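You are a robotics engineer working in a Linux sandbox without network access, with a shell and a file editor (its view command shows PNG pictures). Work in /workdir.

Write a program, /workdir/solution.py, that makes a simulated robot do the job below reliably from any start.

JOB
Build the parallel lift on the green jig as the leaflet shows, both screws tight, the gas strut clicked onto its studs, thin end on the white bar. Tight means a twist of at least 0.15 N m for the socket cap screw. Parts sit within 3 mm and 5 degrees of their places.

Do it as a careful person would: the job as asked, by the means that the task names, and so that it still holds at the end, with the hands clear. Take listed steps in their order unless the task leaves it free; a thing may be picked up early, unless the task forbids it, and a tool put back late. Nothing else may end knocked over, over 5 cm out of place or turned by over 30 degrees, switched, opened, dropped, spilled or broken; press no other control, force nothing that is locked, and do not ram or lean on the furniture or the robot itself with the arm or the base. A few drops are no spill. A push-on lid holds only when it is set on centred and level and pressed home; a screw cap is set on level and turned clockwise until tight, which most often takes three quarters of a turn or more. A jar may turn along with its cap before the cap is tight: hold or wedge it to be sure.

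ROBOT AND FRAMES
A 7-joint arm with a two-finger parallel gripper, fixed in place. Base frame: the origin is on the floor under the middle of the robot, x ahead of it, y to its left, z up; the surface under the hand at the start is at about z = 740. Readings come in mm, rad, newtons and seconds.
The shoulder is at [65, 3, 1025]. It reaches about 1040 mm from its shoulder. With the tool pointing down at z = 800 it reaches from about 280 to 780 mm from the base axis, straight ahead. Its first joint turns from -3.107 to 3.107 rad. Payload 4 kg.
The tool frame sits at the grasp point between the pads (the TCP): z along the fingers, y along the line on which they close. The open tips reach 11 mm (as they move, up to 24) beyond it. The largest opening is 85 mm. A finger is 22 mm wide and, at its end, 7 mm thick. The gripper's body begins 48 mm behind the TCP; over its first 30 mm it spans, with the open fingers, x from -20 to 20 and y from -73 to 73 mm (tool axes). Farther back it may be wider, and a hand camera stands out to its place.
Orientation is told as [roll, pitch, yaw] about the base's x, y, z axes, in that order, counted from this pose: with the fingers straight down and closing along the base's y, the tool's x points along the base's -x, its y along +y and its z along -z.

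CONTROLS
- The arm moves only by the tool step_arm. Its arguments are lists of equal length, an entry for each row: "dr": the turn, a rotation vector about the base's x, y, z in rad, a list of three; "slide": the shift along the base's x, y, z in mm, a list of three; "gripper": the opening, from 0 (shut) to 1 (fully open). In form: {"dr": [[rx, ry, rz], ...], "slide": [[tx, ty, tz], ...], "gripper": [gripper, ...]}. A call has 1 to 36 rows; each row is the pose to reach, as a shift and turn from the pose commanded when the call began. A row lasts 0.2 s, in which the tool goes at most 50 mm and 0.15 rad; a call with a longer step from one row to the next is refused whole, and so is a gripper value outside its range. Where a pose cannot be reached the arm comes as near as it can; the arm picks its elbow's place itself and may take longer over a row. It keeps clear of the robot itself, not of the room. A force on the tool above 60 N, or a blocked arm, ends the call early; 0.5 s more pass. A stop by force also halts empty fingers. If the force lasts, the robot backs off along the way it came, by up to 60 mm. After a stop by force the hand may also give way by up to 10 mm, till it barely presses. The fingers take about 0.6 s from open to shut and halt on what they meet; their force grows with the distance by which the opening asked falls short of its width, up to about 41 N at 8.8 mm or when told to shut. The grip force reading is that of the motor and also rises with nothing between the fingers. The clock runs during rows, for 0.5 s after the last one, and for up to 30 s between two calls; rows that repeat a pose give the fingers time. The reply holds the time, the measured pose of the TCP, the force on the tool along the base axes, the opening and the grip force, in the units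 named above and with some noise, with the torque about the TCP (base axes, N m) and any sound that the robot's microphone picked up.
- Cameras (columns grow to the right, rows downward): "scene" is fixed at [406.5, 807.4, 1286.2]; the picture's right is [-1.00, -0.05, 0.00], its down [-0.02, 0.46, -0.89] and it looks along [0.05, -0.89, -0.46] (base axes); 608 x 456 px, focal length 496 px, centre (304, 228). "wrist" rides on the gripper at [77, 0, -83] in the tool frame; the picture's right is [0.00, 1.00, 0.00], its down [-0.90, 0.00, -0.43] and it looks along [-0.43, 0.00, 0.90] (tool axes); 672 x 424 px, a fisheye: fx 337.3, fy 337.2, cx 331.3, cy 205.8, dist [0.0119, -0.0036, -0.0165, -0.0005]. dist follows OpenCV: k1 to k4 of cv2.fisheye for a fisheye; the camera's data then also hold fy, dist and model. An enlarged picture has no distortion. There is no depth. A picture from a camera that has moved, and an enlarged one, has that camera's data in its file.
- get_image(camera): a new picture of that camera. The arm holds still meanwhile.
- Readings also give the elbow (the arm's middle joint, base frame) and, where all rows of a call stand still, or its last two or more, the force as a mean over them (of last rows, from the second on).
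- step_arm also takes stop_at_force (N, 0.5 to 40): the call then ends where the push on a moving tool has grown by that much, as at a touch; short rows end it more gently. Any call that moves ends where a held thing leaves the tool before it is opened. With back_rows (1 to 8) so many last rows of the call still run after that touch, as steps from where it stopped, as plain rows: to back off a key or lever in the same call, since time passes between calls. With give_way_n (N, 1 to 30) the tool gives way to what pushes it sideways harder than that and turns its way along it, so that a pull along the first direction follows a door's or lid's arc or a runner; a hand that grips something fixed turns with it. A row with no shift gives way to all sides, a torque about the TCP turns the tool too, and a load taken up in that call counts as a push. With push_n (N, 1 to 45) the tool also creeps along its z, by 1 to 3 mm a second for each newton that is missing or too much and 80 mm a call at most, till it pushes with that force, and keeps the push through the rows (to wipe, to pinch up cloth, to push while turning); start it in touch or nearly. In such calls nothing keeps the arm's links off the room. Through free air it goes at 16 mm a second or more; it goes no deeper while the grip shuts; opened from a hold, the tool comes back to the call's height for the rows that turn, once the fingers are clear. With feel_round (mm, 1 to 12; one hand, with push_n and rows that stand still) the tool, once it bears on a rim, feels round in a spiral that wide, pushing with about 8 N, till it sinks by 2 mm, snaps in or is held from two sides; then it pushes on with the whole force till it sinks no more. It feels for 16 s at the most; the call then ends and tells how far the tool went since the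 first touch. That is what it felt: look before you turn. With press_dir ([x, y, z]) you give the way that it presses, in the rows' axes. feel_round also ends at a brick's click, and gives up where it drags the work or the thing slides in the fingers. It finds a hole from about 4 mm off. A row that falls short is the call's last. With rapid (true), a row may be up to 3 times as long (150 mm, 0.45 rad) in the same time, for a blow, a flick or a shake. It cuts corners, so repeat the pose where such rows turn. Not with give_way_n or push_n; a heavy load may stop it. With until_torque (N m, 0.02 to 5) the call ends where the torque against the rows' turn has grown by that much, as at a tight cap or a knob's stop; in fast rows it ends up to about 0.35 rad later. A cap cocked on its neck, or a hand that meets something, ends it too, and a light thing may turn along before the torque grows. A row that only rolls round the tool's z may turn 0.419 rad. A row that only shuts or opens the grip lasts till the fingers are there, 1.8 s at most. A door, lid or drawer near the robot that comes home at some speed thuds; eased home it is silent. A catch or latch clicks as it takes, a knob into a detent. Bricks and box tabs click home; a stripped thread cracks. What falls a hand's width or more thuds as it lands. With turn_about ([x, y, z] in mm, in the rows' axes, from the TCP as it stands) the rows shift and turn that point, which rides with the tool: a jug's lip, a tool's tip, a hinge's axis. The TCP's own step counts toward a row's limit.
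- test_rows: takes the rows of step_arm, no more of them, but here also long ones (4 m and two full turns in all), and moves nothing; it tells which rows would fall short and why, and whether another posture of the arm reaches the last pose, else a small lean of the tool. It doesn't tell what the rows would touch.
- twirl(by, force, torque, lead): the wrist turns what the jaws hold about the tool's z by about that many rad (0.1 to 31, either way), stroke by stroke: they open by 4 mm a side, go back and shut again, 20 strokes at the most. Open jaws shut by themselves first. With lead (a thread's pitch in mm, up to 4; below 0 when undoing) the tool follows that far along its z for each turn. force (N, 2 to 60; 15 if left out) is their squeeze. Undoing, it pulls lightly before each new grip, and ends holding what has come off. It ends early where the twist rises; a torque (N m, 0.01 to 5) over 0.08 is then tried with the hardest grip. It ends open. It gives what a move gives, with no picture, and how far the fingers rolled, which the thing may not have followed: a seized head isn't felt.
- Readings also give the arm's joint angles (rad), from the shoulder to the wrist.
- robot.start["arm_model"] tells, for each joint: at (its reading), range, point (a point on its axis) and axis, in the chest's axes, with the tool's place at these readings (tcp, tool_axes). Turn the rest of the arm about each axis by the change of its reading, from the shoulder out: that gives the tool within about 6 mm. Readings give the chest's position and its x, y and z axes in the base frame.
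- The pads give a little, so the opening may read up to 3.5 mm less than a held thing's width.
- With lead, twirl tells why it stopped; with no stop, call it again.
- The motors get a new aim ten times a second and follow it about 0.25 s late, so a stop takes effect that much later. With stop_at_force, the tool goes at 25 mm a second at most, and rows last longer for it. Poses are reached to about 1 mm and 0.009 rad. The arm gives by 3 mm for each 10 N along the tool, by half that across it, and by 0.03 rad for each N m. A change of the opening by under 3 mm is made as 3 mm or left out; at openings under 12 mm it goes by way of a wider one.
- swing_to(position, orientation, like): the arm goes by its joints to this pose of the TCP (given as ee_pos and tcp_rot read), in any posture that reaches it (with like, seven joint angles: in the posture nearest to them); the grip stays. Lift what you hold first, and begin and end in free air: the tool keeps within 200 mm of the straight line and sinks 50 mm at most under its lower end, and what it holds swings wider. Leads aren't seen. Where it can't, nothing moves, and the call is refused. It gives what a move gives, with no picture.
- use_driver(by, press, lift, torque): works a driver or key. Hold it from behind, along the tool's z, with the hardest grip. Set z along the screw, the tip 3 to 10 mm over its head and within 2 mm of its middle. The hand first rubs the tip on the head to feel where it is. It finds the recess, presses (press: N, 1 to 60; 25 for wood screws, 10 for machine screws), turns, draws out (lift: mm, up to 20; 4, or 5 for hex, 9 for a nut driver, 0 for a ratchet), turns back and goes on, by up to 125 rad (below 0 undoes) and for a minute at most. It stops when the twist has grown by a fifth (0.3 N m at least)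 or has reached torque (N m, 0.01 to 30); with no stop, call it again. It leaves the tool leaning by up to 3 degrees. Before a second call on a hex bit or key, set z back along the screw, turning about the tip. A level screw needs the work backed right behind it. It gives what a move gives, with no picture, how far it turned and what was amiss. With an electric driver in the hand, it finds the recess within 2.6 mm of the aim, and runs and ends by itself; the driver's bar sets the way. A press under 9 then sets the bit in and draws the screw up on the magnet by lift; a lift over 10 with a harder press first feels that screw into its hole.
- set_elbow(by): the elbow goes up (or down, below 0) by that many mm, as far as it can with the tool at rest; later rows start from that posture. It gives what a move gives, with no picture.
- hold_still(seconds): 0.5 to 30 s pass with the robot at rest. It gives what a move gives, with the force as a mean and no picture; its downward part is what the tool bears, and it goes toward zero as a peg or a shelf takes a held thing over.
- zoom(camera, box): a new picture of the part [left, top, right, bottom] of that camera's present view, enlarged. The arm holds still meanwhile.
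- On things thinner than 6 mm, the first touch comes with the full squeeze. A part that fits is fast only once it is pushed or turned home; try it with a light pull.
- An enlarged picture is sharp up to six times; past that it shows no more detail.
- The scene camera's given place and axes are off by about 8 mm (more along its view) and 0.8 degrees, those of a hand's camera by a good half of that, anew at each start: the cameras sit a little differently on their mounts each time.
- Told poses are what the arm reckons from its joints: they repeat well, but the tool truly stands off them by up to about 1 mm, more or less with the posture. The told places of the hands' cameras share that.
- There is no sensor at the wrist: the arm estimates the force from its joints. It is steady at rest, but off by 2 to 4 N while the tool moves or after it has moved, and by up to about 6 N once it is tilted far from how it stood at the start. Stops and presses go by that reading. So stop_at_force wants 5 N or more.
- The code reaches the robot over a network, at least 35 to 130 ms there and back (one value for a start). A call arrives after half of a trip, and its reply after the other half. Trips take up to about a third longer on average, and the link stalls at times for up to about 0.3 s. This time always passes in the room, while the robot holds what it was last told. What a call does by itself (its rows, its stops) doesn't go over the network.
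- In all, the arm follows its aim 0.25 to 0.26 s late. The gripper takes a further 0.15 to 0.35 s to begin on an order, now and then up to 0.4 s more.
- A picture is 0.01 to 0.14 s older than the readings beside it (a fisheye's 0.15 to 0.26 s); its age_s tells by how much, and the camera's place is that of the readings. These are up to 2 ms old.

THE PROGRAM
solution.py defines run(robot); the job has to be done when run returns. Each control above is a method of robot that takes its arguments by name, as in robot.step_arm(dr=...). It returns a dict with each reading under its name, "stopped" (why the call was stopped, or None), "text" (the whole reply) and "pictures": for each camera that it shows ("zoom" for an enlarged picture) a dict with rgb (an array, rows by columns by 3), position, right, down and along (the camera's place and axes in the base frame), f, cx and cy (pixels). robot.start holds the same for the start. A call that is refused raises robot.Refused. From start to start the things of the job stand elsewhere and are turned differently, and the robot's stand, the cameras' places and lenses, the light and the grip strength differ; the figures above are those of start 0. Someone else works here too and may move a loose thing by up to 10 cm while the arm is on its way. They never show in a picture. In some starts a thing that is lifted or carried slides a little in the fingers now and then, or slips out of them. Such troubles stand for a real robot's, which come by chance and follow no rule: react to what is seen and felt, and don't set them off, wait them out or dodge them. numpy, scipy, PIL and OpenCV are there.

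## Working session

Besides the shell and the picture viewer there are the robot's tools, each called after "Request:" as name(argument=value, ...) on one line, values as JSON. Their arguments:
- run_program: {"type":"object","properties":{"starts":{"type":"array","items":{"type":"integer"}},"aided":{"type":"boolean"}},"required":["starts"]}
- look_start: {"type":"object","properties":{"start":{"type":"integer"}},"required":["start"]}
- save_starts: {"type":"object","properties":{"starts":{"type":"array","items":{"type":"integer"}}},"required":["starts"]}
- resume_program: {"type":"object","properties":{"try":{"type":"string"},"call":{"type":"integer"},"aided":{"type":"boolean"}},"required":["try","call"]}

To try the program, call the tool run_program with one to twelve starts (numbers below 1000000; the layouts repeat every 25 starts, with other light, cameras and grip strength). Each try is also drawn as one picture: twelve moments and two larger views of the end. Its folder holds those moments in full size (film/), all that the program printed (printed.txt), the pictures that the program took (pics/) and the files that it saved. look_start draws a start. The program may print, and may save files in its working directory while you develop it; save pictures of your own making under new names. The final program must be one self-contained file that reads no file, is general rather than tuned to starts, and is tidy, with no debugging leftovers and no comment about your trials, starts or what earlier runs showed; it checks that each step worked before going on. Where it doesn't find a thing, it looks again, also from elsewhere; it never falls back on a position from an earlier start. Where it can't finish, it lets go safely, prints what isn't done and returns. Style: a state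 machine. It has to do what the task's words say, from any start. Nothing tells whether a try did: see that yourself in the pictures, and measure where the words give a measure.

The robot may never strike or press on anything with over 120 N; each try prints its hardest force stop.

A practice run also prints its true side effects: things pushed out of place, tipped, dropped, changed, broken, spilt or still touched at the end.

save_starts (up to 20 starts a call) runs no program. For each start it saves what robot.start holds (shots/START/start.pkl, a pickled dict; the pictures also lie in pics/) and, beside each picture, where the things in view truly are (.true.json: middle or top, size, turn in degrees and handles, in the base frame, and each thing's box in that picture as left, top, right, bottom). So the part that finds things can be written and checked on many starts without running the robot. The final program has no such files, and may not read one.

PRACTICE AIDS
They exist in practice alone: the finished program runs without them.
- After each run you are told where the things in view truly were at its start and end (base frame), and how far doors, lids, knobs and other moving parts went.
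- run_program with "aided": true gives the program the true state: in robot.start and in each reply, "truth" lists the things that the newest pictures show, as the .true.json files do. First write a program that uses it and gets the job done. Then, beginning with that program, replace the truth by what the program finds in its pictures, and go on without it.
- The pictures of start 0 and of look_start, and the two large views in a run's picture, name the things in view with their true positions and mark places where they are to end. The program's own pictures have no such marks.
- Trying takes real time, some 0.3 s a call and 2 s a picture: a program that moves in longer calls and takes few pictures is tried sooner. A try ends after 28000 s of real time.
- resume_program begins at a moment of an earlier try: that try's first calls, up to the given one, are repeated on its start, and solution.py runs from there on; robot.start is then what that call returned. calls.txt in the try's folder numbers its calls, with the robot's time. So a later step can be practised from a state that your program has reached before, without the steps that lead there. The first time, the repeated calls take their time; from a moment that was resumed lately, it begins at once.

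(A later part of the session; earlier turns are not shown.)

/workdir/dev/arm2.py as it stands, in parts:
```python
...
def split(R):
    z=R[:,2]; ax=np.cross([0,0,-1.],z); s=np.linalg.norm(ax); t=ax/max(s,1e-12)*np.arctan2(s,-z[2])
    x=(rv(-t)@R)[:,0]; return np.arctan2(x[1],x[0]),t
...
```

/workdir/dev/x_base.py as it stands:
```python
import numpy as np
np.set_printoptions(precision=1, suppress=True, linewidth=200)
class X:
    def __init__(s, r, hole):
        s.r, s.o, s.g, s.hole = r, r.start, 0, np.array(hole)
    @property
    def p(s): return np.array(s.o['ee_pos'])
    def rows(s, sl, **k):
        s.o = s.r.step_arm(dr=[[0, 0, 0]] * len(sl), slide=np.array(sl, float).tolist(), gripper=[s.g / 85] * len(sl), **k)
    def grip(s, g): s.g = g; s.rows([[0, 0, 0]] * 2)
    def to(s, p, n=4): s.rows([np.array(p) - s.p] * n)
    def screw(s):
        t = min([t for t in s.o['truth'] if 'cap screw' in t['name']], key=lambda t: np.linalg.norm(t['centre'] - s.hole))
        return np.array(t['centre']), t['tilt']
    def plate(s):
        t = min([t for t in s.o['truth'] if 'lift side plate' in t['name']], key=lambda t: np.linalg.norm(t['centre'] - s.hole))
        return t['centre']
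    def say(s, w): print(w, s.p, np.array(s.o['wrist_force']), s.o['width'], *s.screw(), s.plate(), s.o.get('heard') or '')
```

```bash
cd /workdir; cat dev/x_base.py > solution.py; cat >> solution.py <<'E'
def run(robot):
    x = X(robot, [533.5, 224, 795])
    x.rows([[-0.7, -0.3, -2.5]] * 2); x.grip(27)
    G = np.array([526.3 + 1.1, 242.3 - 2.8, 818.0])
    for h, r, n in ((-1, 1.5, 16), (-1, 2.5, 16), (5, 0, 12), (7, 0, 12), (5, 0.7, 16), (0.5, 1.5, 16)):
        out = []
        for k in range(n):
            x.to(G); x.to(G); x.grip(0); P = x.p; f0 = np.array(x.o['wrist_force'])
            d = r * np.array([np.cos(k * 2.4 + h), np.sin(k * 2.4 + h), 0])
            if h > 0: x.to(P + [0, 0, h])
            x.to(P + [0, 0, h] + d)
            a, t = x.screw(); f = np.hypot(*(x.o['wrist_force'] - f0)[:2]); m = np.hypot(*(x.p - P)[:2])
            x.grip(27); b, u = x.screw()
            out.append('%.0f,%.1fmm,%.0fN' % (a[2] - 795, m, f) + ('>%.0f/%d' % (b[2] - 795, u)) * int(u > 1))
            if np.linalg.norm(b - x.hole) > 8: print(h, r, *out, 'OUT', a, b); return
            for _ in range(3):
                if x.screw()[1] > 3:
                    x.to(G); x.grip(0); x.to(G + [0, 0, 1]); x.to(G - [0, 0, 1]); x.grip(27); out[-1] += '(%d)' % x.screw()[1]
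        print(h, r, *out)
E
```

```text
(no output)
```

Request:
resume_program(try="045_start20", call=665, aided=true)

```text
start 20: the program ran to its end; ended at 1379 s after 351 calls; force stops 0; side effects: none; picture: runs/050_start20/film.png
truly, at the start (base frame, mm): ground pivot dowel middle [335.0, 485.0, 769.0], turned -92.0 degrees; flanged bush middle [272.0, 492.0, 753.0], turned -129.0 degrees; ground pivot dowel middle [334.0, 435.0, 769.0], turned -92.0 degrees; flanged bush middle [581.0, 296.0, 753.0], turned -119.0 degrees; ground pivot dowel middle [333.0, 385.0, 769.0], turned -92.0 degrees; flanged bush middle [265.0, 594.0, 753.0], turned 71.0 degrees; ground pivot dowel middle [331.0, 336.0, 769.0], turned -92.0 degrees; flanged bush middle [371.0, 595.0, 753.0], turned -152.0 degrees; plain lift bar middle [321.0, 75.0, 750.0], turned 112.0 degrees; studded lift bar middle [503.0, 438.0, 760.0], turned -88.0 degrees; lift side plate middle [412.0, -220.0, 760.0], turned 4.0 degrees; lift side plate middle [484.0, -216.0, 760.0], turned 4.0 degrees; socket cap screw middle [667.0, -174.0, 745.0], turned 21.0 degrees; socket cap screw middle [435.0, -88.0, 745.0], turned -99.0 degrees; short gas strut middle [751.0, -213.0, 749.0], turned -55.0 degrees; pin and bush board middle [361.0, 410.0, 747.0], turned -92.0 degrees
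truly, at the end (base frame, mm): ground pivot dowel middle [488.0, 224.0, 773.0], turned -143.0 degrees; flanged bush middle [578.0, 224.0, 773.0], turned -175.0 degrees; flanged bush middle [412.0, -25.0, 773.0], turned -142.0 degrees; flanged bush middle [488.0, 224.0, 774.0], turned 30.0 degrees; ground pivot dowel middle [578.0, 224.0, 773.0], turned -115.0 degrees; plain lift bar middle [450.0, 99.0, 770.0], turned -107.0 degrees; studded lift bar middle [540.0, 100.0, 780.0], turned -107.0 degrees; lift side plate middle [533.0, 223.0, 790.0], turned 91.0 degrees; lift side plate middle [457.0, -24.0, 790.0], turned 90.0 degrees; socket cap screw middle [528.0, 218.0, 799.0], turned 132.0 degrees; short gas strut middle [751.0, -213.0, 749.0], turned -55.0 degrees; pin and bush board middle [361.0, 409.0, 747.0], turned -92.0 degrees; lift leaflet middle [788.0, 159.0, 873.0], turned -100.0 degrees
-1 1.5 0,0.0mm,3N 0,0.0mm,2N 0,0.1mm,4N 0,0.1mm,3N 0,0.1mm,2N 0,0.1mm,2N 0,0.1mm,3N 0,0.1mm,3N 0,0.1mm,3N 0,0.0mm,3N 0,0.1mm,5N 0,0.1mm,4N 0,0.1mm,1N 0,0.0mm,3N 0,0.0mm,2N 0,0.1mm,5N
-1 2.5 0,0.0mm,4N 0,0.1mm,4N 0,0.1mm,5N 0,0.2mm,6N 0,0.1mm,4N 0,0.1mm,3N 0,0.1mm,5N 0,0.1mm,6N 0,0.1mm,4N 0,0.0mm,2N 0,0.2mm,5N 0,0.2mm,6N 0,0.1mm,5N 0,0.1mm,4N 0,0.1mm,4N 0,0.1mm,7N
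5 0 5,0.3mm,3N 5,0.2mm,2N 5,0.1mm,3N 5,0.1mm,1N 5,0.1mm,2N 5,0.3mm,4N 5,0.1mm,2N 6,0.0mm,3N 5,0.5mm,2N 6,0.2mm,3N 6,0.1mm,4N 6,0.2mm,4N
7 0 6,0.2mm,1N 7,0.4mm,1N 8,0.1mm,3N 7,0.5mm,3N 7,0.4mm,3N 7,0.2mm,3N 7,0.6mm,0N 6,0.1mm,4N 8,0.2mm,3N 7,0.2mm,3N 8,0.1mm,2N 8,0.1mm,3N
5 0.7 6,0.8mm,3N 5,1.1mm,2N 5,0.9mm,4N 5,1.4mm,2N>4/80(83)(84)(84) 9,0.5mm,1N>4/84 OUT [528. 216. 804.] [528. 218. 799.]
```

```bash
cd /workdir
cat > dev/t43.py <<'E'
import glob,re,sys,numpy as np,collections
num=lambda s:[float(x) for x in re.findall(r'-?\d+\.?\d*',s)]
R=collections.defaultdict(list)
for f in sorted(glob.glob('runs/*/log.txt')):
    if f[5:8]<'033': continue
    L=open(f).read().split('\n')
    for i,l in enumerate(L):
        if l.startswith('== take '):
            seg=L[i+1:i+22]; k=next((k for k,x in enumerate(seg) if x.startswith('==')),len(seg)); seg=seg[:k+3]
            ft=[x for x in seg if 'fit r3.0 f4' in x]; h=[x for x in seg if 'HELD' in x]
            if not(ft and h): continue
            name=ft[0].split('f4 ')[1].split(' [')[0]; z=num(ft[0].split('[')[1])[2]; mv=num(ft[0].split('moved')[1])[:3]
            e=num(h[0].split('in tool')[1])
            R[name].append((mv[2],np.hypot(*mv[:2]),*e[:3],e[4]-e[5]))
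np.set_printoptions(precision=2,suppress=True,linewidth=180)
for n,r in R.items():
    r=np.array(r); r=r[np.abs(r[:,2:5]).max(1)<6]
    print(n,len(r),'dz mean %.2f sd %.2f max %.1f'%(r[:,0].mean(),r[:,0].std(),np.abs(r[:,0]).max()),'err mean',r[:,2:5].mean(0),'sd',r[:,2:5].std(0),'corr dz/ez %.2f slope %.2f'%(np.corrcoef(r[:,0],r[:,4])[0,1],np.polyfit(r[:,0],r[:,4],1)[0]))
    if n=='screw': print(np.sort(r[:,0])); print(np.sort(r[:,5]))
E
python dev/t43.py; grep -n "def freedoms" -A22 src/d_vision.py; grep -n "^def fit(" -A62 src/d_vision.py; grep -n "def slide_in_hand" -A22 src/d_vision.py
```

```text
plain bar 50 dz mean 0.11 sd 0.39 max 1.3 err mean [-0.3   0.06 -0.09] sd [0.67 0.36 0.78] corr dz/ez 0.65 slope 1.29
white bar 53 dz mean 0.32 sd 0.64 max 2.2 err mean [ 0.03 -0.08 -0.08] sd [0.74 0.55 0.88] corr dz/ez 0.73 slope 0.99
plate 86 dz mean 0.04 sd 0.34 max 1.2 err mean [-0.15  0.04 -0.05] sd [0.83 0.45 0.55] corr dz/ez 0.40 slope 0.65
screw 104 dz mean 0.04 sd 0.97 max 2.7 err mean [-0.13  0.03  0.14] sd [0.84 0.52 1.  ] corr dz/ez 0.81 slope 0.83
[-2.74 -2.46 -1.99 -1.97 -1.7  -1.69 -1.67 -1.62 -1.55 -1.45 -1.45 -1.4  -1.38 -1.27 -1.19 -1.13 -1.01 -0.99 -0.68 -0.64 -0.58 -0.58 -0.53 -0.52 -0.41 -0.41 -0.39 -0.38 -0.36
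 -0.32 -0.29 -0.28 -0.24 -0.24 -0.18 -0.14 -0.11 -0.05 -0.03 -0.02 -0.   -0.    0.04  0.05  0.06  0.06  0.07  0.08  0.09  0.12  0.13  0.14  0.14  0.16  0.17  0.19  0.23  0.23
  0.24  0.24  0.25  0.26  0.28  0.32  0.36  0.36  0.38  0.39  0.4   0.42  0.43  0.43  0.44  0.47  0.48  0.49  0.55  0.58  0.62  0.69  0.7   0.71  0.75  0.77  0.79  0.81  0.84
  0.95  0.98  0.98  1.    1.09  1.2   1.2   1.23  1.28  1.28  1.28  1.38  1.63  1.84  2.03  2.15  2.51]
[-5. -5. -2. -2. -2. -2. -1. -1. -1. -1. -1. -1. -1. -1. -1. -1. -1. -1. -1. -1. -1. -1. -1. -1. -1. -1. -1. -1. -1. -1. -1. -1. -1. -1. -1. -1. -1. -1. -1. -1. -1. -1. -1. -1.
 -1. -1. -1. -1. -1. -1. -1. -1. -1. -1. -1.  0.  0.  0.  0.  0.  0.  0.  0.  0.  0.  0.  0.  0.  0.  0.  0.  0.  0.  0.  0.  0.  0.  0.  0.  0.  0.  0.  0.  0.  0.  0.  0.  0.
  0.  0.  0.  0.  0.  0.  0.  0.  0.  0.  0.  0.  0.  1.  1.  2.]
strut 47 dz mean 0.49 sd 0.82 max 2.4 err mean [-0.01 -0.1   0.03] sd [0.97 0.67 1.1 ] corr dz/ez 0.71 slope 0.96
dowel 41 dz mean -0.23 sd 0.61 max 1.6 err mean [ 0.2  -0.13 -0.05] sd [0.93 0.54 1.3 ] corr dz/ez 0.08 slope 0.17
bush 28 dz mean -0.70 sd 0.97 max 3.0 err mean [ 0.31  0.12 -0.85] sd [0.92 0.42 0.82] corr dz/ez 0.43 slope 0.37
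183:def freedoms(thing, shifts=(EX, EY), turns=(EZ,)):
184-    """Ways in which a thing may be off, each scaled to move it by about a millimetre."""
185-    if thing.shape.round_about_z:
186-        turns = [axis for axis in turns if abs(unit(axis) @ thing.pose[:3, 2]) < 0.9]
187-    return np.array([np.r_[0, 0, 0, shift] for shift in shifts]
188-                    + [np.r_[axis / thing.shape.radius, 0, 0, 0] for axis in turns])
189-
190-
191-def nudged(thing, twist):
192-    turn = rot(twist[:3])
193-    return pose(thing.centre + twist[3:] - turn @ thing.centre, turn) @ thing.pose
194-
195-
196-def fit(thing, views, reach, freedom=None, others=()):
197-    """Moves a thing by up to about reach till its edges lie on those in the views."""
198-    thing = Thing(thing.shape, thing.pose, 0.0)
199-    freedom = freedoms(thing) if freedom is None else freedom
200-    dice = np.random.default_rng(0)
201-    for span in [s for s in (reach, reach / 2.5, reach / 6) if s > 0.9] + [0.8, 0.5]:
202-        outlines = [o for o in (Outline(thing, v, others) for v in views) if len(o.points) > 5]
203-        if not outlines:
204-            return thing
205-        offsets = np.linspace(-2 * span - 0.6, 2 * span + 0.6, 101)
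196:def fit(thing, views, reach, freedom=None, others=()):
197-    """Moves a thing by up to about reach till its edges lie on those in the views."""
198-    thing = Thing(thing.shape, thing.pose, 0.0)
199-    freedom = freedoms(thing) if freedom is None else freedom
200-    dice = np.random.default_rng(0)
201-    for span in [s for s in (reach, reach / 2.5, reach / 6) if s > 0.9] + [0.8, 0.5]:
202-        outlines = [o for o in (Outline(thing, v, others) for v in views) if len(o.points) > 5]
203-        if not outlines:
204-            return thing
205-        offsets = np.linspace(-2 * span - 0.6, 2 * span + 0.6, 101)
206-        strength = np.vstack([o.strength(offsets, span / 7) for o in outlines])
207-        response = np.vstack([o.response(thing.centre, freedom) for o in outlines])
208-        rows, best = np.arange(len(strength))[:, None], np.zeros(len(freedom))
209-        for spread, count in ((1.0, 1200), (0.35, 300), (0.12, 200), (0.04, 100), (0.015, 100)):
210-            trials = best + dice.uniform(-1, 1, (count, len(best))) * span * spread
211-            trials[0] = best
212-            at = np.clip((response @ trials.T - offsets[0]) / (offsets[1] - offsets[0]), 0, 99.99)
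213-            index = at.astype(int)
214-            value = strength[rows, index] + (at - index) * np.diff(strength)[rows, index]
215-            merit = value.mean(axis=0) - 0.004 * np.sum((trials / span) ** 2, axis=1)
216-            best = trials[merit.argmax()]
217-        thing.pose = nudged(thing, best @ freedom)
218-    thing.sharpness = merit.max()
219-    thing.score, thing.share = agreement(thing, views, others)
220-    return thing
221-
222-
223-def agreement(thing, views, others=()):
224-    """How well the colours on both sides of a thing's outline suit it, and how much is seen."""
225-    votes, share = [np.zeros(8)], 0.0
226-    for view in views:
227-        outline = Outline(thing, view, others)
228-        coloured = np.isin(outline.colours, list(COLOURS))
229-        if coloured.any():
230-            depth = max(1.0, 1.8 / outline.scale.mean(), thing.shape.radius / 60)
231-            sides = outline.own_colour(depth * np.array([-1.6, -1.0, 1.0, 1.6]))[coloured]
232-            votes.append(np.clip(sides[:, :2].max(axis=1) - sides[:, 2:].min(axis=1), 0, 1))
233-        share = max(share, outline.share)
234-    return np.concatenate(votes).mean(), share
235-
236-
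237-def chart(views, colour, corner, size, step, height, known=()):
238-    """A level map of a colour from all views: 1 where it is, -1 where not, 0 where unseen.
239-
240-    Known things are left out where they hide that level or could be taken for the colour.
241-    """
242-    total, weight = np.zeros((2, size[1], size[0]), np.float32)
243-    x, y = np.meshgrid(*(c + step * np.arange(n, dtype=np.float32) for c, n in zip(corner, size)))
244-    hiding = []
245-    for thing, block in [(thing, block) for thing in known for block in thing.shape.blocks]:
246-        corners = apply(thing.pose, block.corners)
247-        if alike(colour, block.colour):
248-            hiding.append(corners)
249-        elif corners[:, 2].max() > height - 2:
250-            hiding.append(np.maximum(corners, [-np.inf, -np.inf, height]))
251-    for view in views:
252-        clear = view.clear * (1 - view.cover(hiding, 1.0))
253-        steep = 1 / (1 + ((x - view.eye[0]) ** 2 + (y - view.eye[1]) ** 2)
254-                     / (view.eye[2] - height) ** 2) ** 3
255-        votes = clear * (2 * view.colour(colour) - 1)
256-        total += steep * view.flatten(votes, corner, size, step, height)
257-        weight += steep * view.flatten(clear, corner, size, step, height)
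258-    return total / (weight + 0.02)
516:def slide_in_hand(thing, view):
517-    """How far a held thing has slid down between the pads, where the view shows that clearly."""
518-    slides = np.arange(-1.5, 14.0)
519-    sharpness = np.array([fit(Thing(thing.shape, raised(thing.pose, -slide)), [view], 1.0,
520-                              freedoms(thing, (EX, EY, EZ / 2), ())).sharpness for slide in slides])
521-    clear = sharpness.max() > max(sharpness[slides < 2].max() + 0.025, thing.shape.least_sharpness)
522-    return slides[sharpness.argmax()] if clear else 0.0
```

```bash
cd /workdir; cat src/b_shapes.py | sed -n 1,237p; cat dev/t23.py
```

```text
# ---------------------------------------------------------------------------------------
# Shapes: one description serves for seeing things and for keeping clear of them
# ---------------------------------------------------------------------------------------

class Block:
    """A prism with round corners along the z of its frame."""

    def __init__(self, colour, length, width, low, high, radius=0.5, frame=np.eye(4)):
        self.colour, self.radius = colour, radius
        self.frame = frame @ pose((0, 0, (low + high) / 2))
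        self.half = np.array([length, width, high - low]) / 2
        self.spacing = np.clip(max(length, width, high - low) / 60, 0.7, 8.0)
        self.rim = np.pad(rounded_box(length, width, radius, self.spacing), ((0, 0), (0, 1)))
        ends = EZ * self.half[2]
        self.corners = apply(self.frame, np.vstack([self.rim + ends, self.rim - ends]))
        layers = [self.rim[::3] + z for z in segment(-ends, ends, 12)]
        self.shell = apply(self.frame, np.vstack(layers))
        self.to_local = inverse(self.frame)

    def distance(self, points):
        """Signed distance of points, given in the shape's frame, from the surface."""
        q = np.abs(apply(self.to_local, points)) - self.half
        x, y = q[..., 0] + self.radius, q[..., 1] + self.radius
        side = (np.hypot(np.maximum(x, 0), np.maximum(y, 0))
                + np.minimum(np.maximum(x, y), 0) - self.radius)
        return (np.hypot(np.maximum(side, 0), np.maximum(q[..., 2], 0))
                + np.minimum(np.maximum(side, q[..., 2]), 0))

    def silhouette(self, eye):
        """Points of the outline as seen from the eye, each with the outline's direction."""
        eye = apply(self.to_local, eye)
        along = unit(np.roll(self.rim, -1, 0) - np.roll(self.rim, 1, 0))
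        facing = np.sum(np.cross(along, EZ) * (eye - self.rim), axis=1) > 0
        points, tangents = [], []
        for end in (1, -1):
            end_seen = end * eye[2] > self.half[2]
            edge = facing != end_seen
            points.append(self.rim[edge] + EZ * end * self.half[2])
            tangents.append(along[edge] * (end if end_seen else -end))
        heights = np.arange(self.spacing / 2 - self.half[2], self.half[2], self.spacing)
        for k in np.flatnonzero(facing != np.roll(facing, -1)):
            points.append((self.rim[k] + self.rim[(k + 1) % len(facing)]) / 2
                          + np.outer(heights, EZ))
            tangents.append(np.tile(EZ if facing[k] else -EZ, (len(heights), 1)))
        return apply(self.frame, np.vstack(points)), np.vstack(tangents) @ self.frame[:3, :3].T


def peg(colour, diameter, low, high, x=0.0, y=0.0):
    return Block(colour, diameter, diameter, low, high, diameter / 2, pose((x, y, 0)))


def rod(colour, diameter, start, end, z):
    return Block(colour, diameter, diameter, start, end, diameter / 2,
                 pose((0, 0, z), rot(EY * np.pi / 2)))


class Ring:
    """A circle on a face that looks up or down the shape's z; the rim of a hole, unless solid."""

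    def __init__(self, x, y, z, radius, solid=False, facing=1):
        self.centre, self.solid, self.facing = np.array([x, y, z], float), solid, facing
        angles = np.linspace(0, 2 * np.pi, 40, endpoint=False)
        outward = np.c_[np.cos(angles), np.sin(angles), np.zeros(40)]
        self.points, self.tangents = self.centre + radius * outward, np.cross(facing * EZ, outward)


class Shape:
    """A kind of thing, with the poses in which it can rest on a level surface.

    After a fall it may also lie upset: turned about its x by one of some angles. Its yaw has to
    be sought only within plus or minus spin. A fit with less than least_sharpness has missed it.
    """

    def __init__(self, name, blocks, rings=(), rests=(np.eye(4),), upsets=(), spin=np.pi,
                 round_about_z=False, least_sharpness=0.28):
        self.name, self.blocks, self.rings = name, blocks, rings
        self.spin, self.round_about_z = spin, round_about_z
        self.least_sharpness = least_sharpness
        self.corners = np.vstack([b.corners for b in blocks] + [r.points for r in rings])
        self.centre = (self.corners.min(axis=0) + self.corners.max(axis=0)) / 2
        self.half = np.ptp(self.corners, axis=0) / 2
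        self.radius = np.linalg.norm(self.corners - self.centre, axis=1).max()
        self.fair_rests, self.upsets = len(rests), upsets
        self.rests = [*rests, *map(self.rolled, upsets)]

    def rolled(self, angle):
        """The pose in which it touches a level surface when turned about its x."""
        axes = rot(EX * angle)
        return pose(-EZ * (self.corners @ axes[2]).min(), axes)

    def yaws(self, rest):
        if self.round_about_z and abs(rest[2, 2]) > 0.9:
            return np.zeros(1)
        count = int(min(2 * self.radius, 100) * self.spin / np.pi)
        return np.linspace(-self.spin, self.spin, count, endpoint=False)


class Thing:
    """A shape at a pose."""

    def __init__(self, shape, at, score=1.0):
        self.shape, self.pose, self.score = shape, at, score
        self.sharpness = self.share = 0.0

    @property
    def crisp(self):
        """Whether the fit that gave this pose found the edges."""
        return self.sharpness > self.shape.least_sharpness * (1 if self.upright else 0.55)

    @property
    def confirmed(self):
        """Whether it found the colours too."""
        return self.crisp and self.score > 0.2

    @property
    def merit(self):
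        return self.score + self.sharpness

    @property
    def posture(self):
        """The number of the shape's rest that is nearest to how the thing lies."""
        ups = np.array([rest[2, :3] for rest in self.shape.rests])
        if self.shape.round_about_z:
            return int(np.abs(np.arccos(ups[:, 2]) - angle_from_up(self.pose[:3, 2])).argmin())
        return int((ups @ self.pose[2, :3]).argmax())

    @property
    def rest(self):
        return self.shape.rests[self.posture]

    @property
    def upset(self):
        return self.posture >= self.shape.fair_rests

    @property
    def rest_height(self):
        return self.pose[2, 3] - self.rest[2, 3]

    @property
    def slope(self):
        """The turn, as a rotation vector, by which the thing is off a level rest."""
        if self.shape.round_about_z:
            axis, resting = self.pose[:3, 2], angle_from_up(self.rest[:3, 2])
        else:
            axis, resting = self.pose[:3, :3] @ self.rest[2, :3], 0.0
        return np.cross(EZ, level(bearing(axis))) * (angle_from_up(axis) - resting)

    @property
    def askew(self):
        return self.upset or np.linalg.norm(self.slope) > 0.01

    @property
    def centre(self):
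        return apply(self.pose, self.shape.centre)

    @property
    def corners(self):
        return apply(self.pose, self.shape.corners)

    @property
    def shell(self):
        return apply(self.pose, np.vstack([block.shell for block in self.shape.blocks]))

    @property
    def upright(self):
        return self.pose[2, 2] > 0.9

    def distance(self, points):
        local = apply(inverse(self.pose), points)
        return np.min([block.distance(local) for block in self.shape.blocks], axis=0)

    def gap(self, points, radii, most):
        """The least gap between the thing and some balls, if it is under most."""
        outside = np.abs(apply(inverse(self.pose), points) - self.shape.centre) - self.shape.half
        near = outside.max(axis=1) - radii < most
        return min(most, (self.distance(points[near]) - radii[near]).min()) if near.any() else most


def lying(radius, height, droop):
    """A round part on its side: it rests on its rim at a height, and its foot points along x."""
    axes = rot(-EY * (np.pi / 2 - droop))
    return pose(EZ * radius * np.cos(droop) - axes @ (EZ * height), axes)


TABLE_HEIGHT = 740.0
JIG_TOP, LINK_TOP, POST_TOP, BALL_TOP = 8.0, 20.0, 45.5, 59.2
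LINKS = np.array([[38.0, 124.3], [-38.0, -124.3]])
HOLE_OFFSET = np.array([45.0, 0.0])
DOWEL_HOLES = np.array([link + side * HOLE_OFFSET for link in LINKS for side in (1, -1)])
BALL_POST = np.array([23.5, 82.0])
BAR_HOLE, BAR_STUD, STRUT_SOCKET = 130.0, 76.3, 77.0

JIG = Shape("jig", [Block("green", 222, 317, 0, JIG_TOP, 10)]
            + [Block("black", 128, 42, JIG_TOP, LINK_TOP, 14, pose((*at, 0))) for at in LINKS]
            + [Block("black", 22, 46, JIG_TOP, 14, 5, pose((*(BALL_POST + [0, 10]), 0))),
               peg(None, 13, 14, 47, *BALL_POST), peg(None, 10, 47, BALL_TOP, *BALL_POST)]
            + [peg(None, 18.2, LINK_TOP, POST_TOP, *at) for at in LINKS]
            + [peg("black", 12, JIG_TOP, 12, *(side * np.array(at)))
               for at in ((96.5, 59.3), (96.5, -144.3)) for side in (1, -1)],
            [Ring(*at, LINK_TOP - 1.4, 5.1) for at in DOWEL_HOLES]
            + [Ring(*at, POST_TOP - 0.7, 4.0) for at in LINKS])
DOWEL = Shape("dowel", [peg("steel", 10, 1, 49)],
              [Ring(0, 0, 50, 3.9, solid=True), Ring(0, 0, 49, 5, solid=True)],
              (np.eye(4), lying(5, 25, 0)), round_about_z=True, least_sharpness=0.23)
BUSH = Shape("bush", [peg("brass", 16, 0, 20), peg("brass", 22.8, 20, 25)], [Ring(0, 0, 24.7, 5.2)],
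             (np.eye(4), lying(11.4, 20, 0.168)), [np.pi], round_about_z=True)
SCREW = Shape("screw", [peg("steel", 7.6, 0.5, 20), peg("steel", 12.9, 20, 27.7)], (),
              [lying(6.5, 20, 0.15)], [np.pi], round_about_z=True, least_sharpness=0.22)
ANY_SIDE = (np.pi / 2, -np.pi / 2, np.pi)
BAR_RINGS = [Ring(side * BAR_HOLE, 0, 19.5, 8.2) for side in (1, -1)]
PLAIN_BAR = Shape("plain bar", [Block("grey", 288, 28, 0, 20, 14)], BAR_RINGS,
                  upsets=[np.pi / 2], spin=np.pi / 2)
WHITE_BAR = Shape("white bar", [Block("white", 288, 28, 0, 20, 14),
                                peg(None, 10, 20, 39.2, BAR_STUD)], BAR_RINGS, upsets=ANY_SIDE)
PLATE = Shape("plate", [Block("black", 128, 42, 0, 8, 14)],
              [Ring(45, 0, 7.7, 5.2), Ring(-45, 0, 7.7, 5.2), Ring(0, 0, 7.7, 4.4)],
              spin=np.pi / 2)
STRUT = Shape("strut", [peg("black", diameter, low, high, side * STRUT_SOCKET) for side in (1, -1)
                        for diameter, low, high in ((17.9, 0, 13), (13.6, 13, 16.1))]
              + [rod("neutral", 16.6, -68, 12.5, 8.5), rod("neutral", 4.6, 12.5, 68, 8.5)],
              [Ring(side * STRUT_SOCKET, 0, 0, radius, facing=-1)
               for side in (1, -1) for radius in (4.8, 6.0)],
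              upsets=ANY_SIDE, least_sharpness=0.16)
DOWEL_BOARD = Shape("dowel board", [Block("blue", 200, 110, 0, 14, 9)], spin=np.pi / 2)
PLATE_REST = Shape("plate rest", [Block("blue", 190, 100, 0, 4, 9)]
                   + [Block(None, 8, 96, 4, 16, 1, pose((x, 0, 0))) for x in (30, -30)],
                   spin=np.pi / 2)
KEY_BOARD = Shape("key board", [Block("blue", 200, 70, 0, 24, 9)], spin=np.pi / 2)
KEY = Shape("key", [Block("orange", 90, 16, 90, 106, 6), peg(None, 7, 4, 90)], spin=np.pi / 2)
OBSTACLE = Shape("obstacle", [peg(None, 70, 0, 40)])
LEAFLET_SLOPE = pose(axes=rot(-EY * 1.10)) @ pose((148.5, 0, 0))
LEAFLET = Shape("leaflet", [Block("white", 297, 420, -2, 0, frame=LEAFLET_SLOPE),
                            Block("bulk", 290, 414, -25, -2, frame=LEAFLET_SLOPE),
                            Block("bulk", 170, 420, 0, 2, frame=pose((108, 0, 0)))],
                spin=0.8)
"""world(RUN, call): Job restored from the snapshot at a choose state"""
from show import *
class R:
    Refused=KeyError
    def __init__(s,n): s.start=pickle.load(open(f'/workdir/shots/{n}/start.pkl','rb'))
_D={}
def job(run,call=None):
    D=_D[run]=_D.get(run) or data(run); call=call or max(D['snaps']); s=D['snaps'][call]
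    j=Job(R(4)); j.hand.shoulder=np.array(s['start']['chest position'])+np.r_[s['start']['arm_model']['point'][0][:2],0]
    j.jig = Thing(JIG, s['jig']); j.eye.correction, j.eye.table_colour = s['corr'], s['colour']
    j.planner.table, j.planner.floor = s['table'], s['floor']; j.slots = slots_on(j.jig)
    for slot, d in zip(j.slots, s['slots']):
        d = dict(d); slot.thing.pose = d.pop('at'); vars(slot).update(d)
    j.planner.things = j.built + [Thing(SH[n], p) for n, p in s['loose']]
    j.slot=next((x for x in j.slots if not x.done),None)
    return j,D
def sh(t): return '%s %s tilt %.0f post %d sc %.2f sh %.2f'%(t.shape.name,t.centre,np.degrees(angle_from_up(t.pose[:3,2])),t.posture,t.score,t.sharpness)
def mv(m): return m and (m.grasp.use,m.grasp.width,'final' if m.final else 'stage','%.1f+%.1f+%.1f'%(m.grasp.cost,m.source.cost,m.target.cost),apply(m.target.at,m.thing.shape.centre))
```

```bash
cd /workdir; sed -n 260,515p src/d_vision.py
```

```text
def stencils(shape, at, step, height):
    """For each colour of a shape, weights that reward it inside and punish it around."""
    half = int((shape.radius + 12) / step) + 2
    centre = apply(at, shape.centre)
    names = sorted({colour_of(block, at) for block in shape.blocks} & set(COLOURS))
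    painted = np.zeros((2 * half + 1,) * 2, np.uint8)
    for block in shape.blocks:
        corners = apply(at, block.corners)
        corners = corners[corners[:, 2] < height + 45]
        if colour_of(block, at) in names:
            hull = cv2.convexHull(np.int32(((corners - centre)[:, :2] / step + half) * 16))
            cv2.fillConvexPoly(painted, hull, 1 + names.index(colour_of(block, at)), shift=4)
    result = {}
    for k, name in enumerate(names):
        inside = painted == k + 1
        gap = ndimage.distance_transform_edt(painted == 0 if name == "neutral" else ~inside)
        around = (gap > 0) & (ndimage.distance_transform_edt(~inside) <= 4)
        result[name] = np.float32(inside / inside.sum() - around / around.sum()) / 2 / len(names)
    return result


def table_outline(views, jig):
    """The convex outline of the table on which the jig stands, as far as it is seen."""
    corner, size, step = np.array([100, -1000]), (300, 500), 4
    bare = chart(views, "table", corner, size, step, TABLE_HEIGHT) > 0.3
    bare = ndimage.binary_opening(bare, iterations=1)
    under_jig = np.zeros(bare.shape, np.uint8)
    cv2.fillConvexPoly(under_jig, cv2.convexHull(np.int32((jig.corners[:, :2] - corner) / step)), 1)
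    patches, _ = ndimage.label(bare | ndimage.binary_dilation(under_jig, iterations=6))
    rows, columns = np.nonzero(bare & (patches == patches[under_jig > 0][0]))
    return cv2.convexHull(np.float32(corner + step * np.c_[columns, rows]))[:, 0]


def candidates(shape, rest, floor, views, centre, extent, count, known, table=None):
    """The best matches for a shape in one resting pose, on a map round a centre."""
    base = raised(rest, floor)
    tops = [apply(base, b.corners)[:, 2] for b in shape.blocks if b.colour]
    height = max(tops[0].max() - 3, floor + 4) if shape is not LEAFLET else floor + 4
    step = np.clip(shape.radius / 22, 1.2, 4.0)
    corner = np.asarray(centre[:2]) - extent
    size = np.int32(2 * np.asarray(extent) / step * np.ones(2))
    charts, best, best_yaw = {}, np.full(size[::-1], -1.0, np.float32), np.zeros(size[::-1])
    on_table = np.full(size[::-1], table is None, np.float32)
    if table is not None:
        cv2.fillConvexPoly(on_table, np.int32(np.round((table - corner) / step)), 1)
    for yaw in shape.yaws(rest):
        score = 0
        for name, weights in stencils(shape, flat_pose(0, 0, 0, yaw) @ base, step, height).items():
            if name not in charts:
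                charts[name] = np.minimum(chart(views, name, corner, size, step, height, known),
                                          2 * on_table - 1)
            score = score + cv2.filter2D(charts[name], -1, weights, borderType=cv2.BORDER_CONSTANT)
        best_yaw[score > best] = yaw
        best = np.maximum(best, score)
    peaks = np.argwhere((best == ndimage.maximum_filter(best, 9)) & (best > 0.2))
    found = []
    for row, column in sorted(peaks, key=lambda p: -best[p[0], p[1]])[:count]:
        thing = Thing(shape, flat_pose(0, 0, 0, best_yaw[row, column]) @ base, best[row, column])
        thing.pose = shifted(thing.pose, np.r_[corner + step * np.array([column, row])
                                               - thing.centre[:2], 0])
        found.append(thing)
    return found


def reversed_thing(thing):
    return Thing(thing.shape, nudged(thing, np.r_[EZ * np.pi, 0, 0, 0]))


def best_views(thing, views, count=2):
    """The views that show most of a thing, and most steeply."""
    def merit(view):
        return view.shows(thing.corners).mean() * (1 + unit(view.eye - thing.centre)[2])
    return [view for view in sorted(views, key=merit, reverse=True)[:count] if merit(view) > 0.3]


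def mark_at(ring, at, views, reach, others):
    """Where the middle of a ring of a thing at a known pose really lies, or None."""
    mark = Thing(Shape("mark", [], [ring]), at)
    mark = fit(mark, views, reach, freedoms(mark, turns=()), others)
    return mark.centre if mark.share > 0.6 and mark.sharpness > 0.3 else None


def sight_jig(jig, view):
    """The pixels at which a view shows the jig's holes."""
    jig = fit(jig, [view], 22, freedoms(jig, turns=()))
    jig = fit(jig, [view], 10, freedoms(jig, (EX, EY, EZ)))
    marks = [(ring, mark_at(ring, jig.pose, [view], 1.5, [jig])) for ring in JIG.rings]
    return [(view, ring.centre, view.project(at)) for ring, at in marks
            if at is not None and jig.score > 0.5]


def calibrate(jig, sightings, height_doubt):
    """Finds how the camera really sits on its mount, and the jig's exact pose with it."""
    views = list({id(s[0]): s[0] for s in sightings}.values())

    def unpack(x):
        return pose(x[:3], rot(x[3:6] / 1000)), nudged(jig, np.r_[0, 0, x[6] / 1000, x[7:10]])

    def misfit(x):
        correction, at = unpack(x)
        errors = [x[:3] / 6, x[3:6] / 10, [x[9] / height_doubt], x[10:] / 0.4]
        for view, point, pixel in sightings:
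            slip = x[10:].reshape(-1, 3)[views.index(view)]
            p = apply(inverse(view.told @ correction), apply(at, point) + slip)
            errors.append((p[:2] - (pixel - view.middle) / view.f * p[2]) / 0.15)
        return np.concatenate(errors)

    result = least_squares(misfit, np.zeros(10 + 3 * len(views)), loss="soft_l1", f_scale=2.0)
    return (*unpack(result.x), 0.15 * np.median(np.abs(result.fun[-2 * len(sightings):])))


def stud_spot(at):
    """Points on the top of the white bar, at a pose, round the foot of its stud."""
    return apply(at, box_corners(BAR_STUD + np.arange(-9, 10), np.arange(-9, 10), [20]))


def stud_votes(at, views):
    """How many more views show that spot uneven, as the stud makes it, than plain."""
    spot = stud_spot(at)
    return sum(np.sign(sample(view.features, view.project(spot)[:, None])[..., 0].std() - 0.05)
               for view in views if view.shows(spot).all())


def match_stud(thing, views):
    """Turns the white bar end for end if the views show its stud at the other end."""
    if thing.shape is WHITE_BAR and thing.upright:
        thing.pose = max(thing.pose, thing.pose @ flat_pose(0, 0, 0, np.pi),
                         key=lambda at: stud_votes(at, views))
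    return thing


def refine(thing, views, reach, others):
    """Fits a rough match, whichever way round suits best."""
    views = best_views(thing, views, 3)
    trials = [thing]
    if thing.shape.spin == np.pi and len(thing.shape.yaws(thing.pose)) > 1:
        trials.append(reversed_thing(thing))
    if thing.shape is LEAFLET:
        trials = [Thing(LEAFLET, thing.pose @ pose(EY * aside)) for aside in range(-120, 121, 40)]
    return match_stud(max((fit(trial, views, reach, None, others) for trial in trials),
                          key=lambda t: t.sharpness * len(t.shape.blocks) + t.score), views)


def overlaps(thing, other):
    if thing.shape is other.shape and np.linalg.norm((thing.centre - other.centre)[:2]) < 9:
        return True
    return (np.mean(other.distance(thing.corners * 0.6 + thing.centre * 0.4) < 0) > 0.25
            and not (other.shape is DOWEL_BOARD and thing.upright))


def distinct(things, known):
    """Drops each thing that takes the room of a known one, or of one before it in the list."""
    kept = []
    for thing in things:
        if not any(overlaps(thing, other) for other in kept + known):
            kept.append(thing)
    return kept


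def find(shape, views, centre, extent, floors, known, count, table):
    """Things of a shape round a centre that are not among the known ones, the best first.

    The floors are the heights on which to seek it, a list for each of its rests.
    """
    count += 9 if shape is LEAFLET else 3
    rough = []
    for rest, heights in zip(shape.rests, floors):
        for floor in heights:
            rough += candidates(shape, rest, floor, views, centre, extent, count, known, table)
    fitted = [(refine(thing, views, 4 + shape.radius / 14, known), thing.score) for thing in rough]
    fitted.sort(key=lambda pair: -pair[0].merit - pair[1])
    return distinct([thing for thing, _ in fitted if thing.score > 0.3], known)


def levelled(thing):
    return Thing(thing.shape, nudged(thing, np.r_[-thing.slope, 0, 0, 0]))


def fit_anyhow(thing, views, reach, others):
    """Fits a thing that may lie at any height and slope; if it is nearly level, it is put so."""
    for span in (reach, reach / 3):
        shape = thing.shape
        along = level(bearing(thing.pose[:3, 2 if shape.round_about_z else 0]))
        turns = [EZ, np.cross(EZ, along)]
        if not shape.round_about_z or abs(thing.pose[2, 2]) > 0.7:
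            turns.append(along * max(1, shape.radius / 25))
        thing = fit(thing, views, span, freedoms(thing, (EX, EY, EZ), turns), others)
    if np.abs(levelled(thing).corners - thing.corners).max() < 1.5:
        thing.pose = levelled(thing).pose
    return thing


def is_borne(thing, things, floor):
    """Whether a thing touches the table or another thing, and is not sunk into one."""
    shell = thing.shell
    gaps = np.min([shell[:, 2] - floor] + [other.distance(shell) for other in things], axis=0)
    return gaps.min() < 4 and np.percentile(gaps, 15) > -4


def mimics(thing, views, known):
    """Whether all views show a like-coloured piece of a known thing just where it seems to be."""
    rays = [thing.centre + np.outer(np.arange(-10, 35, 2), unit(thing.centre - view.eye))
            for view in views]
    return any(all(block.distance(apply(inverse(other.pose), ray)).min() < 1.5 for ray in rays)
               for other in known for block in other.shape.blocks
               if alike(thing.shape.blocks[0].colour, block.colour) and block.half[1] < 12)


def find_fallen(shape, views, floor, known, table, places):
    """Things of a shape that lie on others or lean on them, or have dropped into their places."""
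    reach, flat = 4 + shape.radius / 14, []
    for rest in shape.rests:
        rough = []
        for perch in PERCHES:
            rough += candidates(shape, rest, floor + perch, views, *WORK_AREA, 4, known, table)
        rough.sort(key=lambda t: -t.score)
        flat += sorted((refine(thing, views, reach, known) for thing in rough[:14]),
                       key=lambda t: -t.merit)[:6]
    free, placed = ([fit_anyhow(t, best_views(t, views, 4), reach, known) for t in trials]
                    for trials in (flat, [Thing(shape, at) for at in places]))
    strays = [thing for thing in flat + free if distinct([thing], known)
              and not (shape.round_about_z and mimics(thing, best_views(thing, views, 3), known))]
    return [thing for thing in strays + [thing for thing in placed if thing.upright]
            if thing.confirmed and is_borne(thing, known, floor)]


def relocate(thing, views, others):
    """Fits a thing that lies about where it is thought to, in close views."""
    trials = [fit(thing, views, 7, None, others)]
    if thing.shape.round_about_z:
        floors = [[thing.rest_height]] * thing.shape.fair_rests
        around = find(thing.shape, views, thing.centre, 45, floors, others, 0, None)
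        trials += [near for near in around if np.linalg.norm(near.centre - thing.centre) < 25]
    return max(trials, key=lambda t: t.merit)


def relocate_anyhow(thing, views, others, floor):
    """Fits a thing that may have fallen, unless it looks as good lying flat on the table."""
    shape, trials = thing.shape, [thing]
    if shape.round_about_z:
        trials += [near for rest in shape.rests for near in candidates(
            shape, rest, thing.corners[:, 2].min(), views, thing.centre, 30, 1, others)]
    else:
        trials += [Thing(shape, nudged(thing, np.r_[thing.pose[:3, 0] * roll, 0, 0, 0]))
                   for roll in ((0.8, -0.8, *ANY_SIDE) if shape.upsets else (0.45, -0.45))]
    free = max((fit_anyhow(trial, views, 7, others) for trial in trials),
               key=lambda t: t.sharpness * 3 + t.score - 0.04 * t.upset)
    flat = levelled(free)
    flat.pose = raised(flat.pose, floor - flat.rest_height)
    flat = fit(flat, views, 2, None, others)
    near = np.abs(flat.corners - free.corners).max() < 3.5
    as_good = flat.sharpness > 0.88 * free.sharpness and flat.share > 0.8 * free.share
    return flat if near or as_good else free
```

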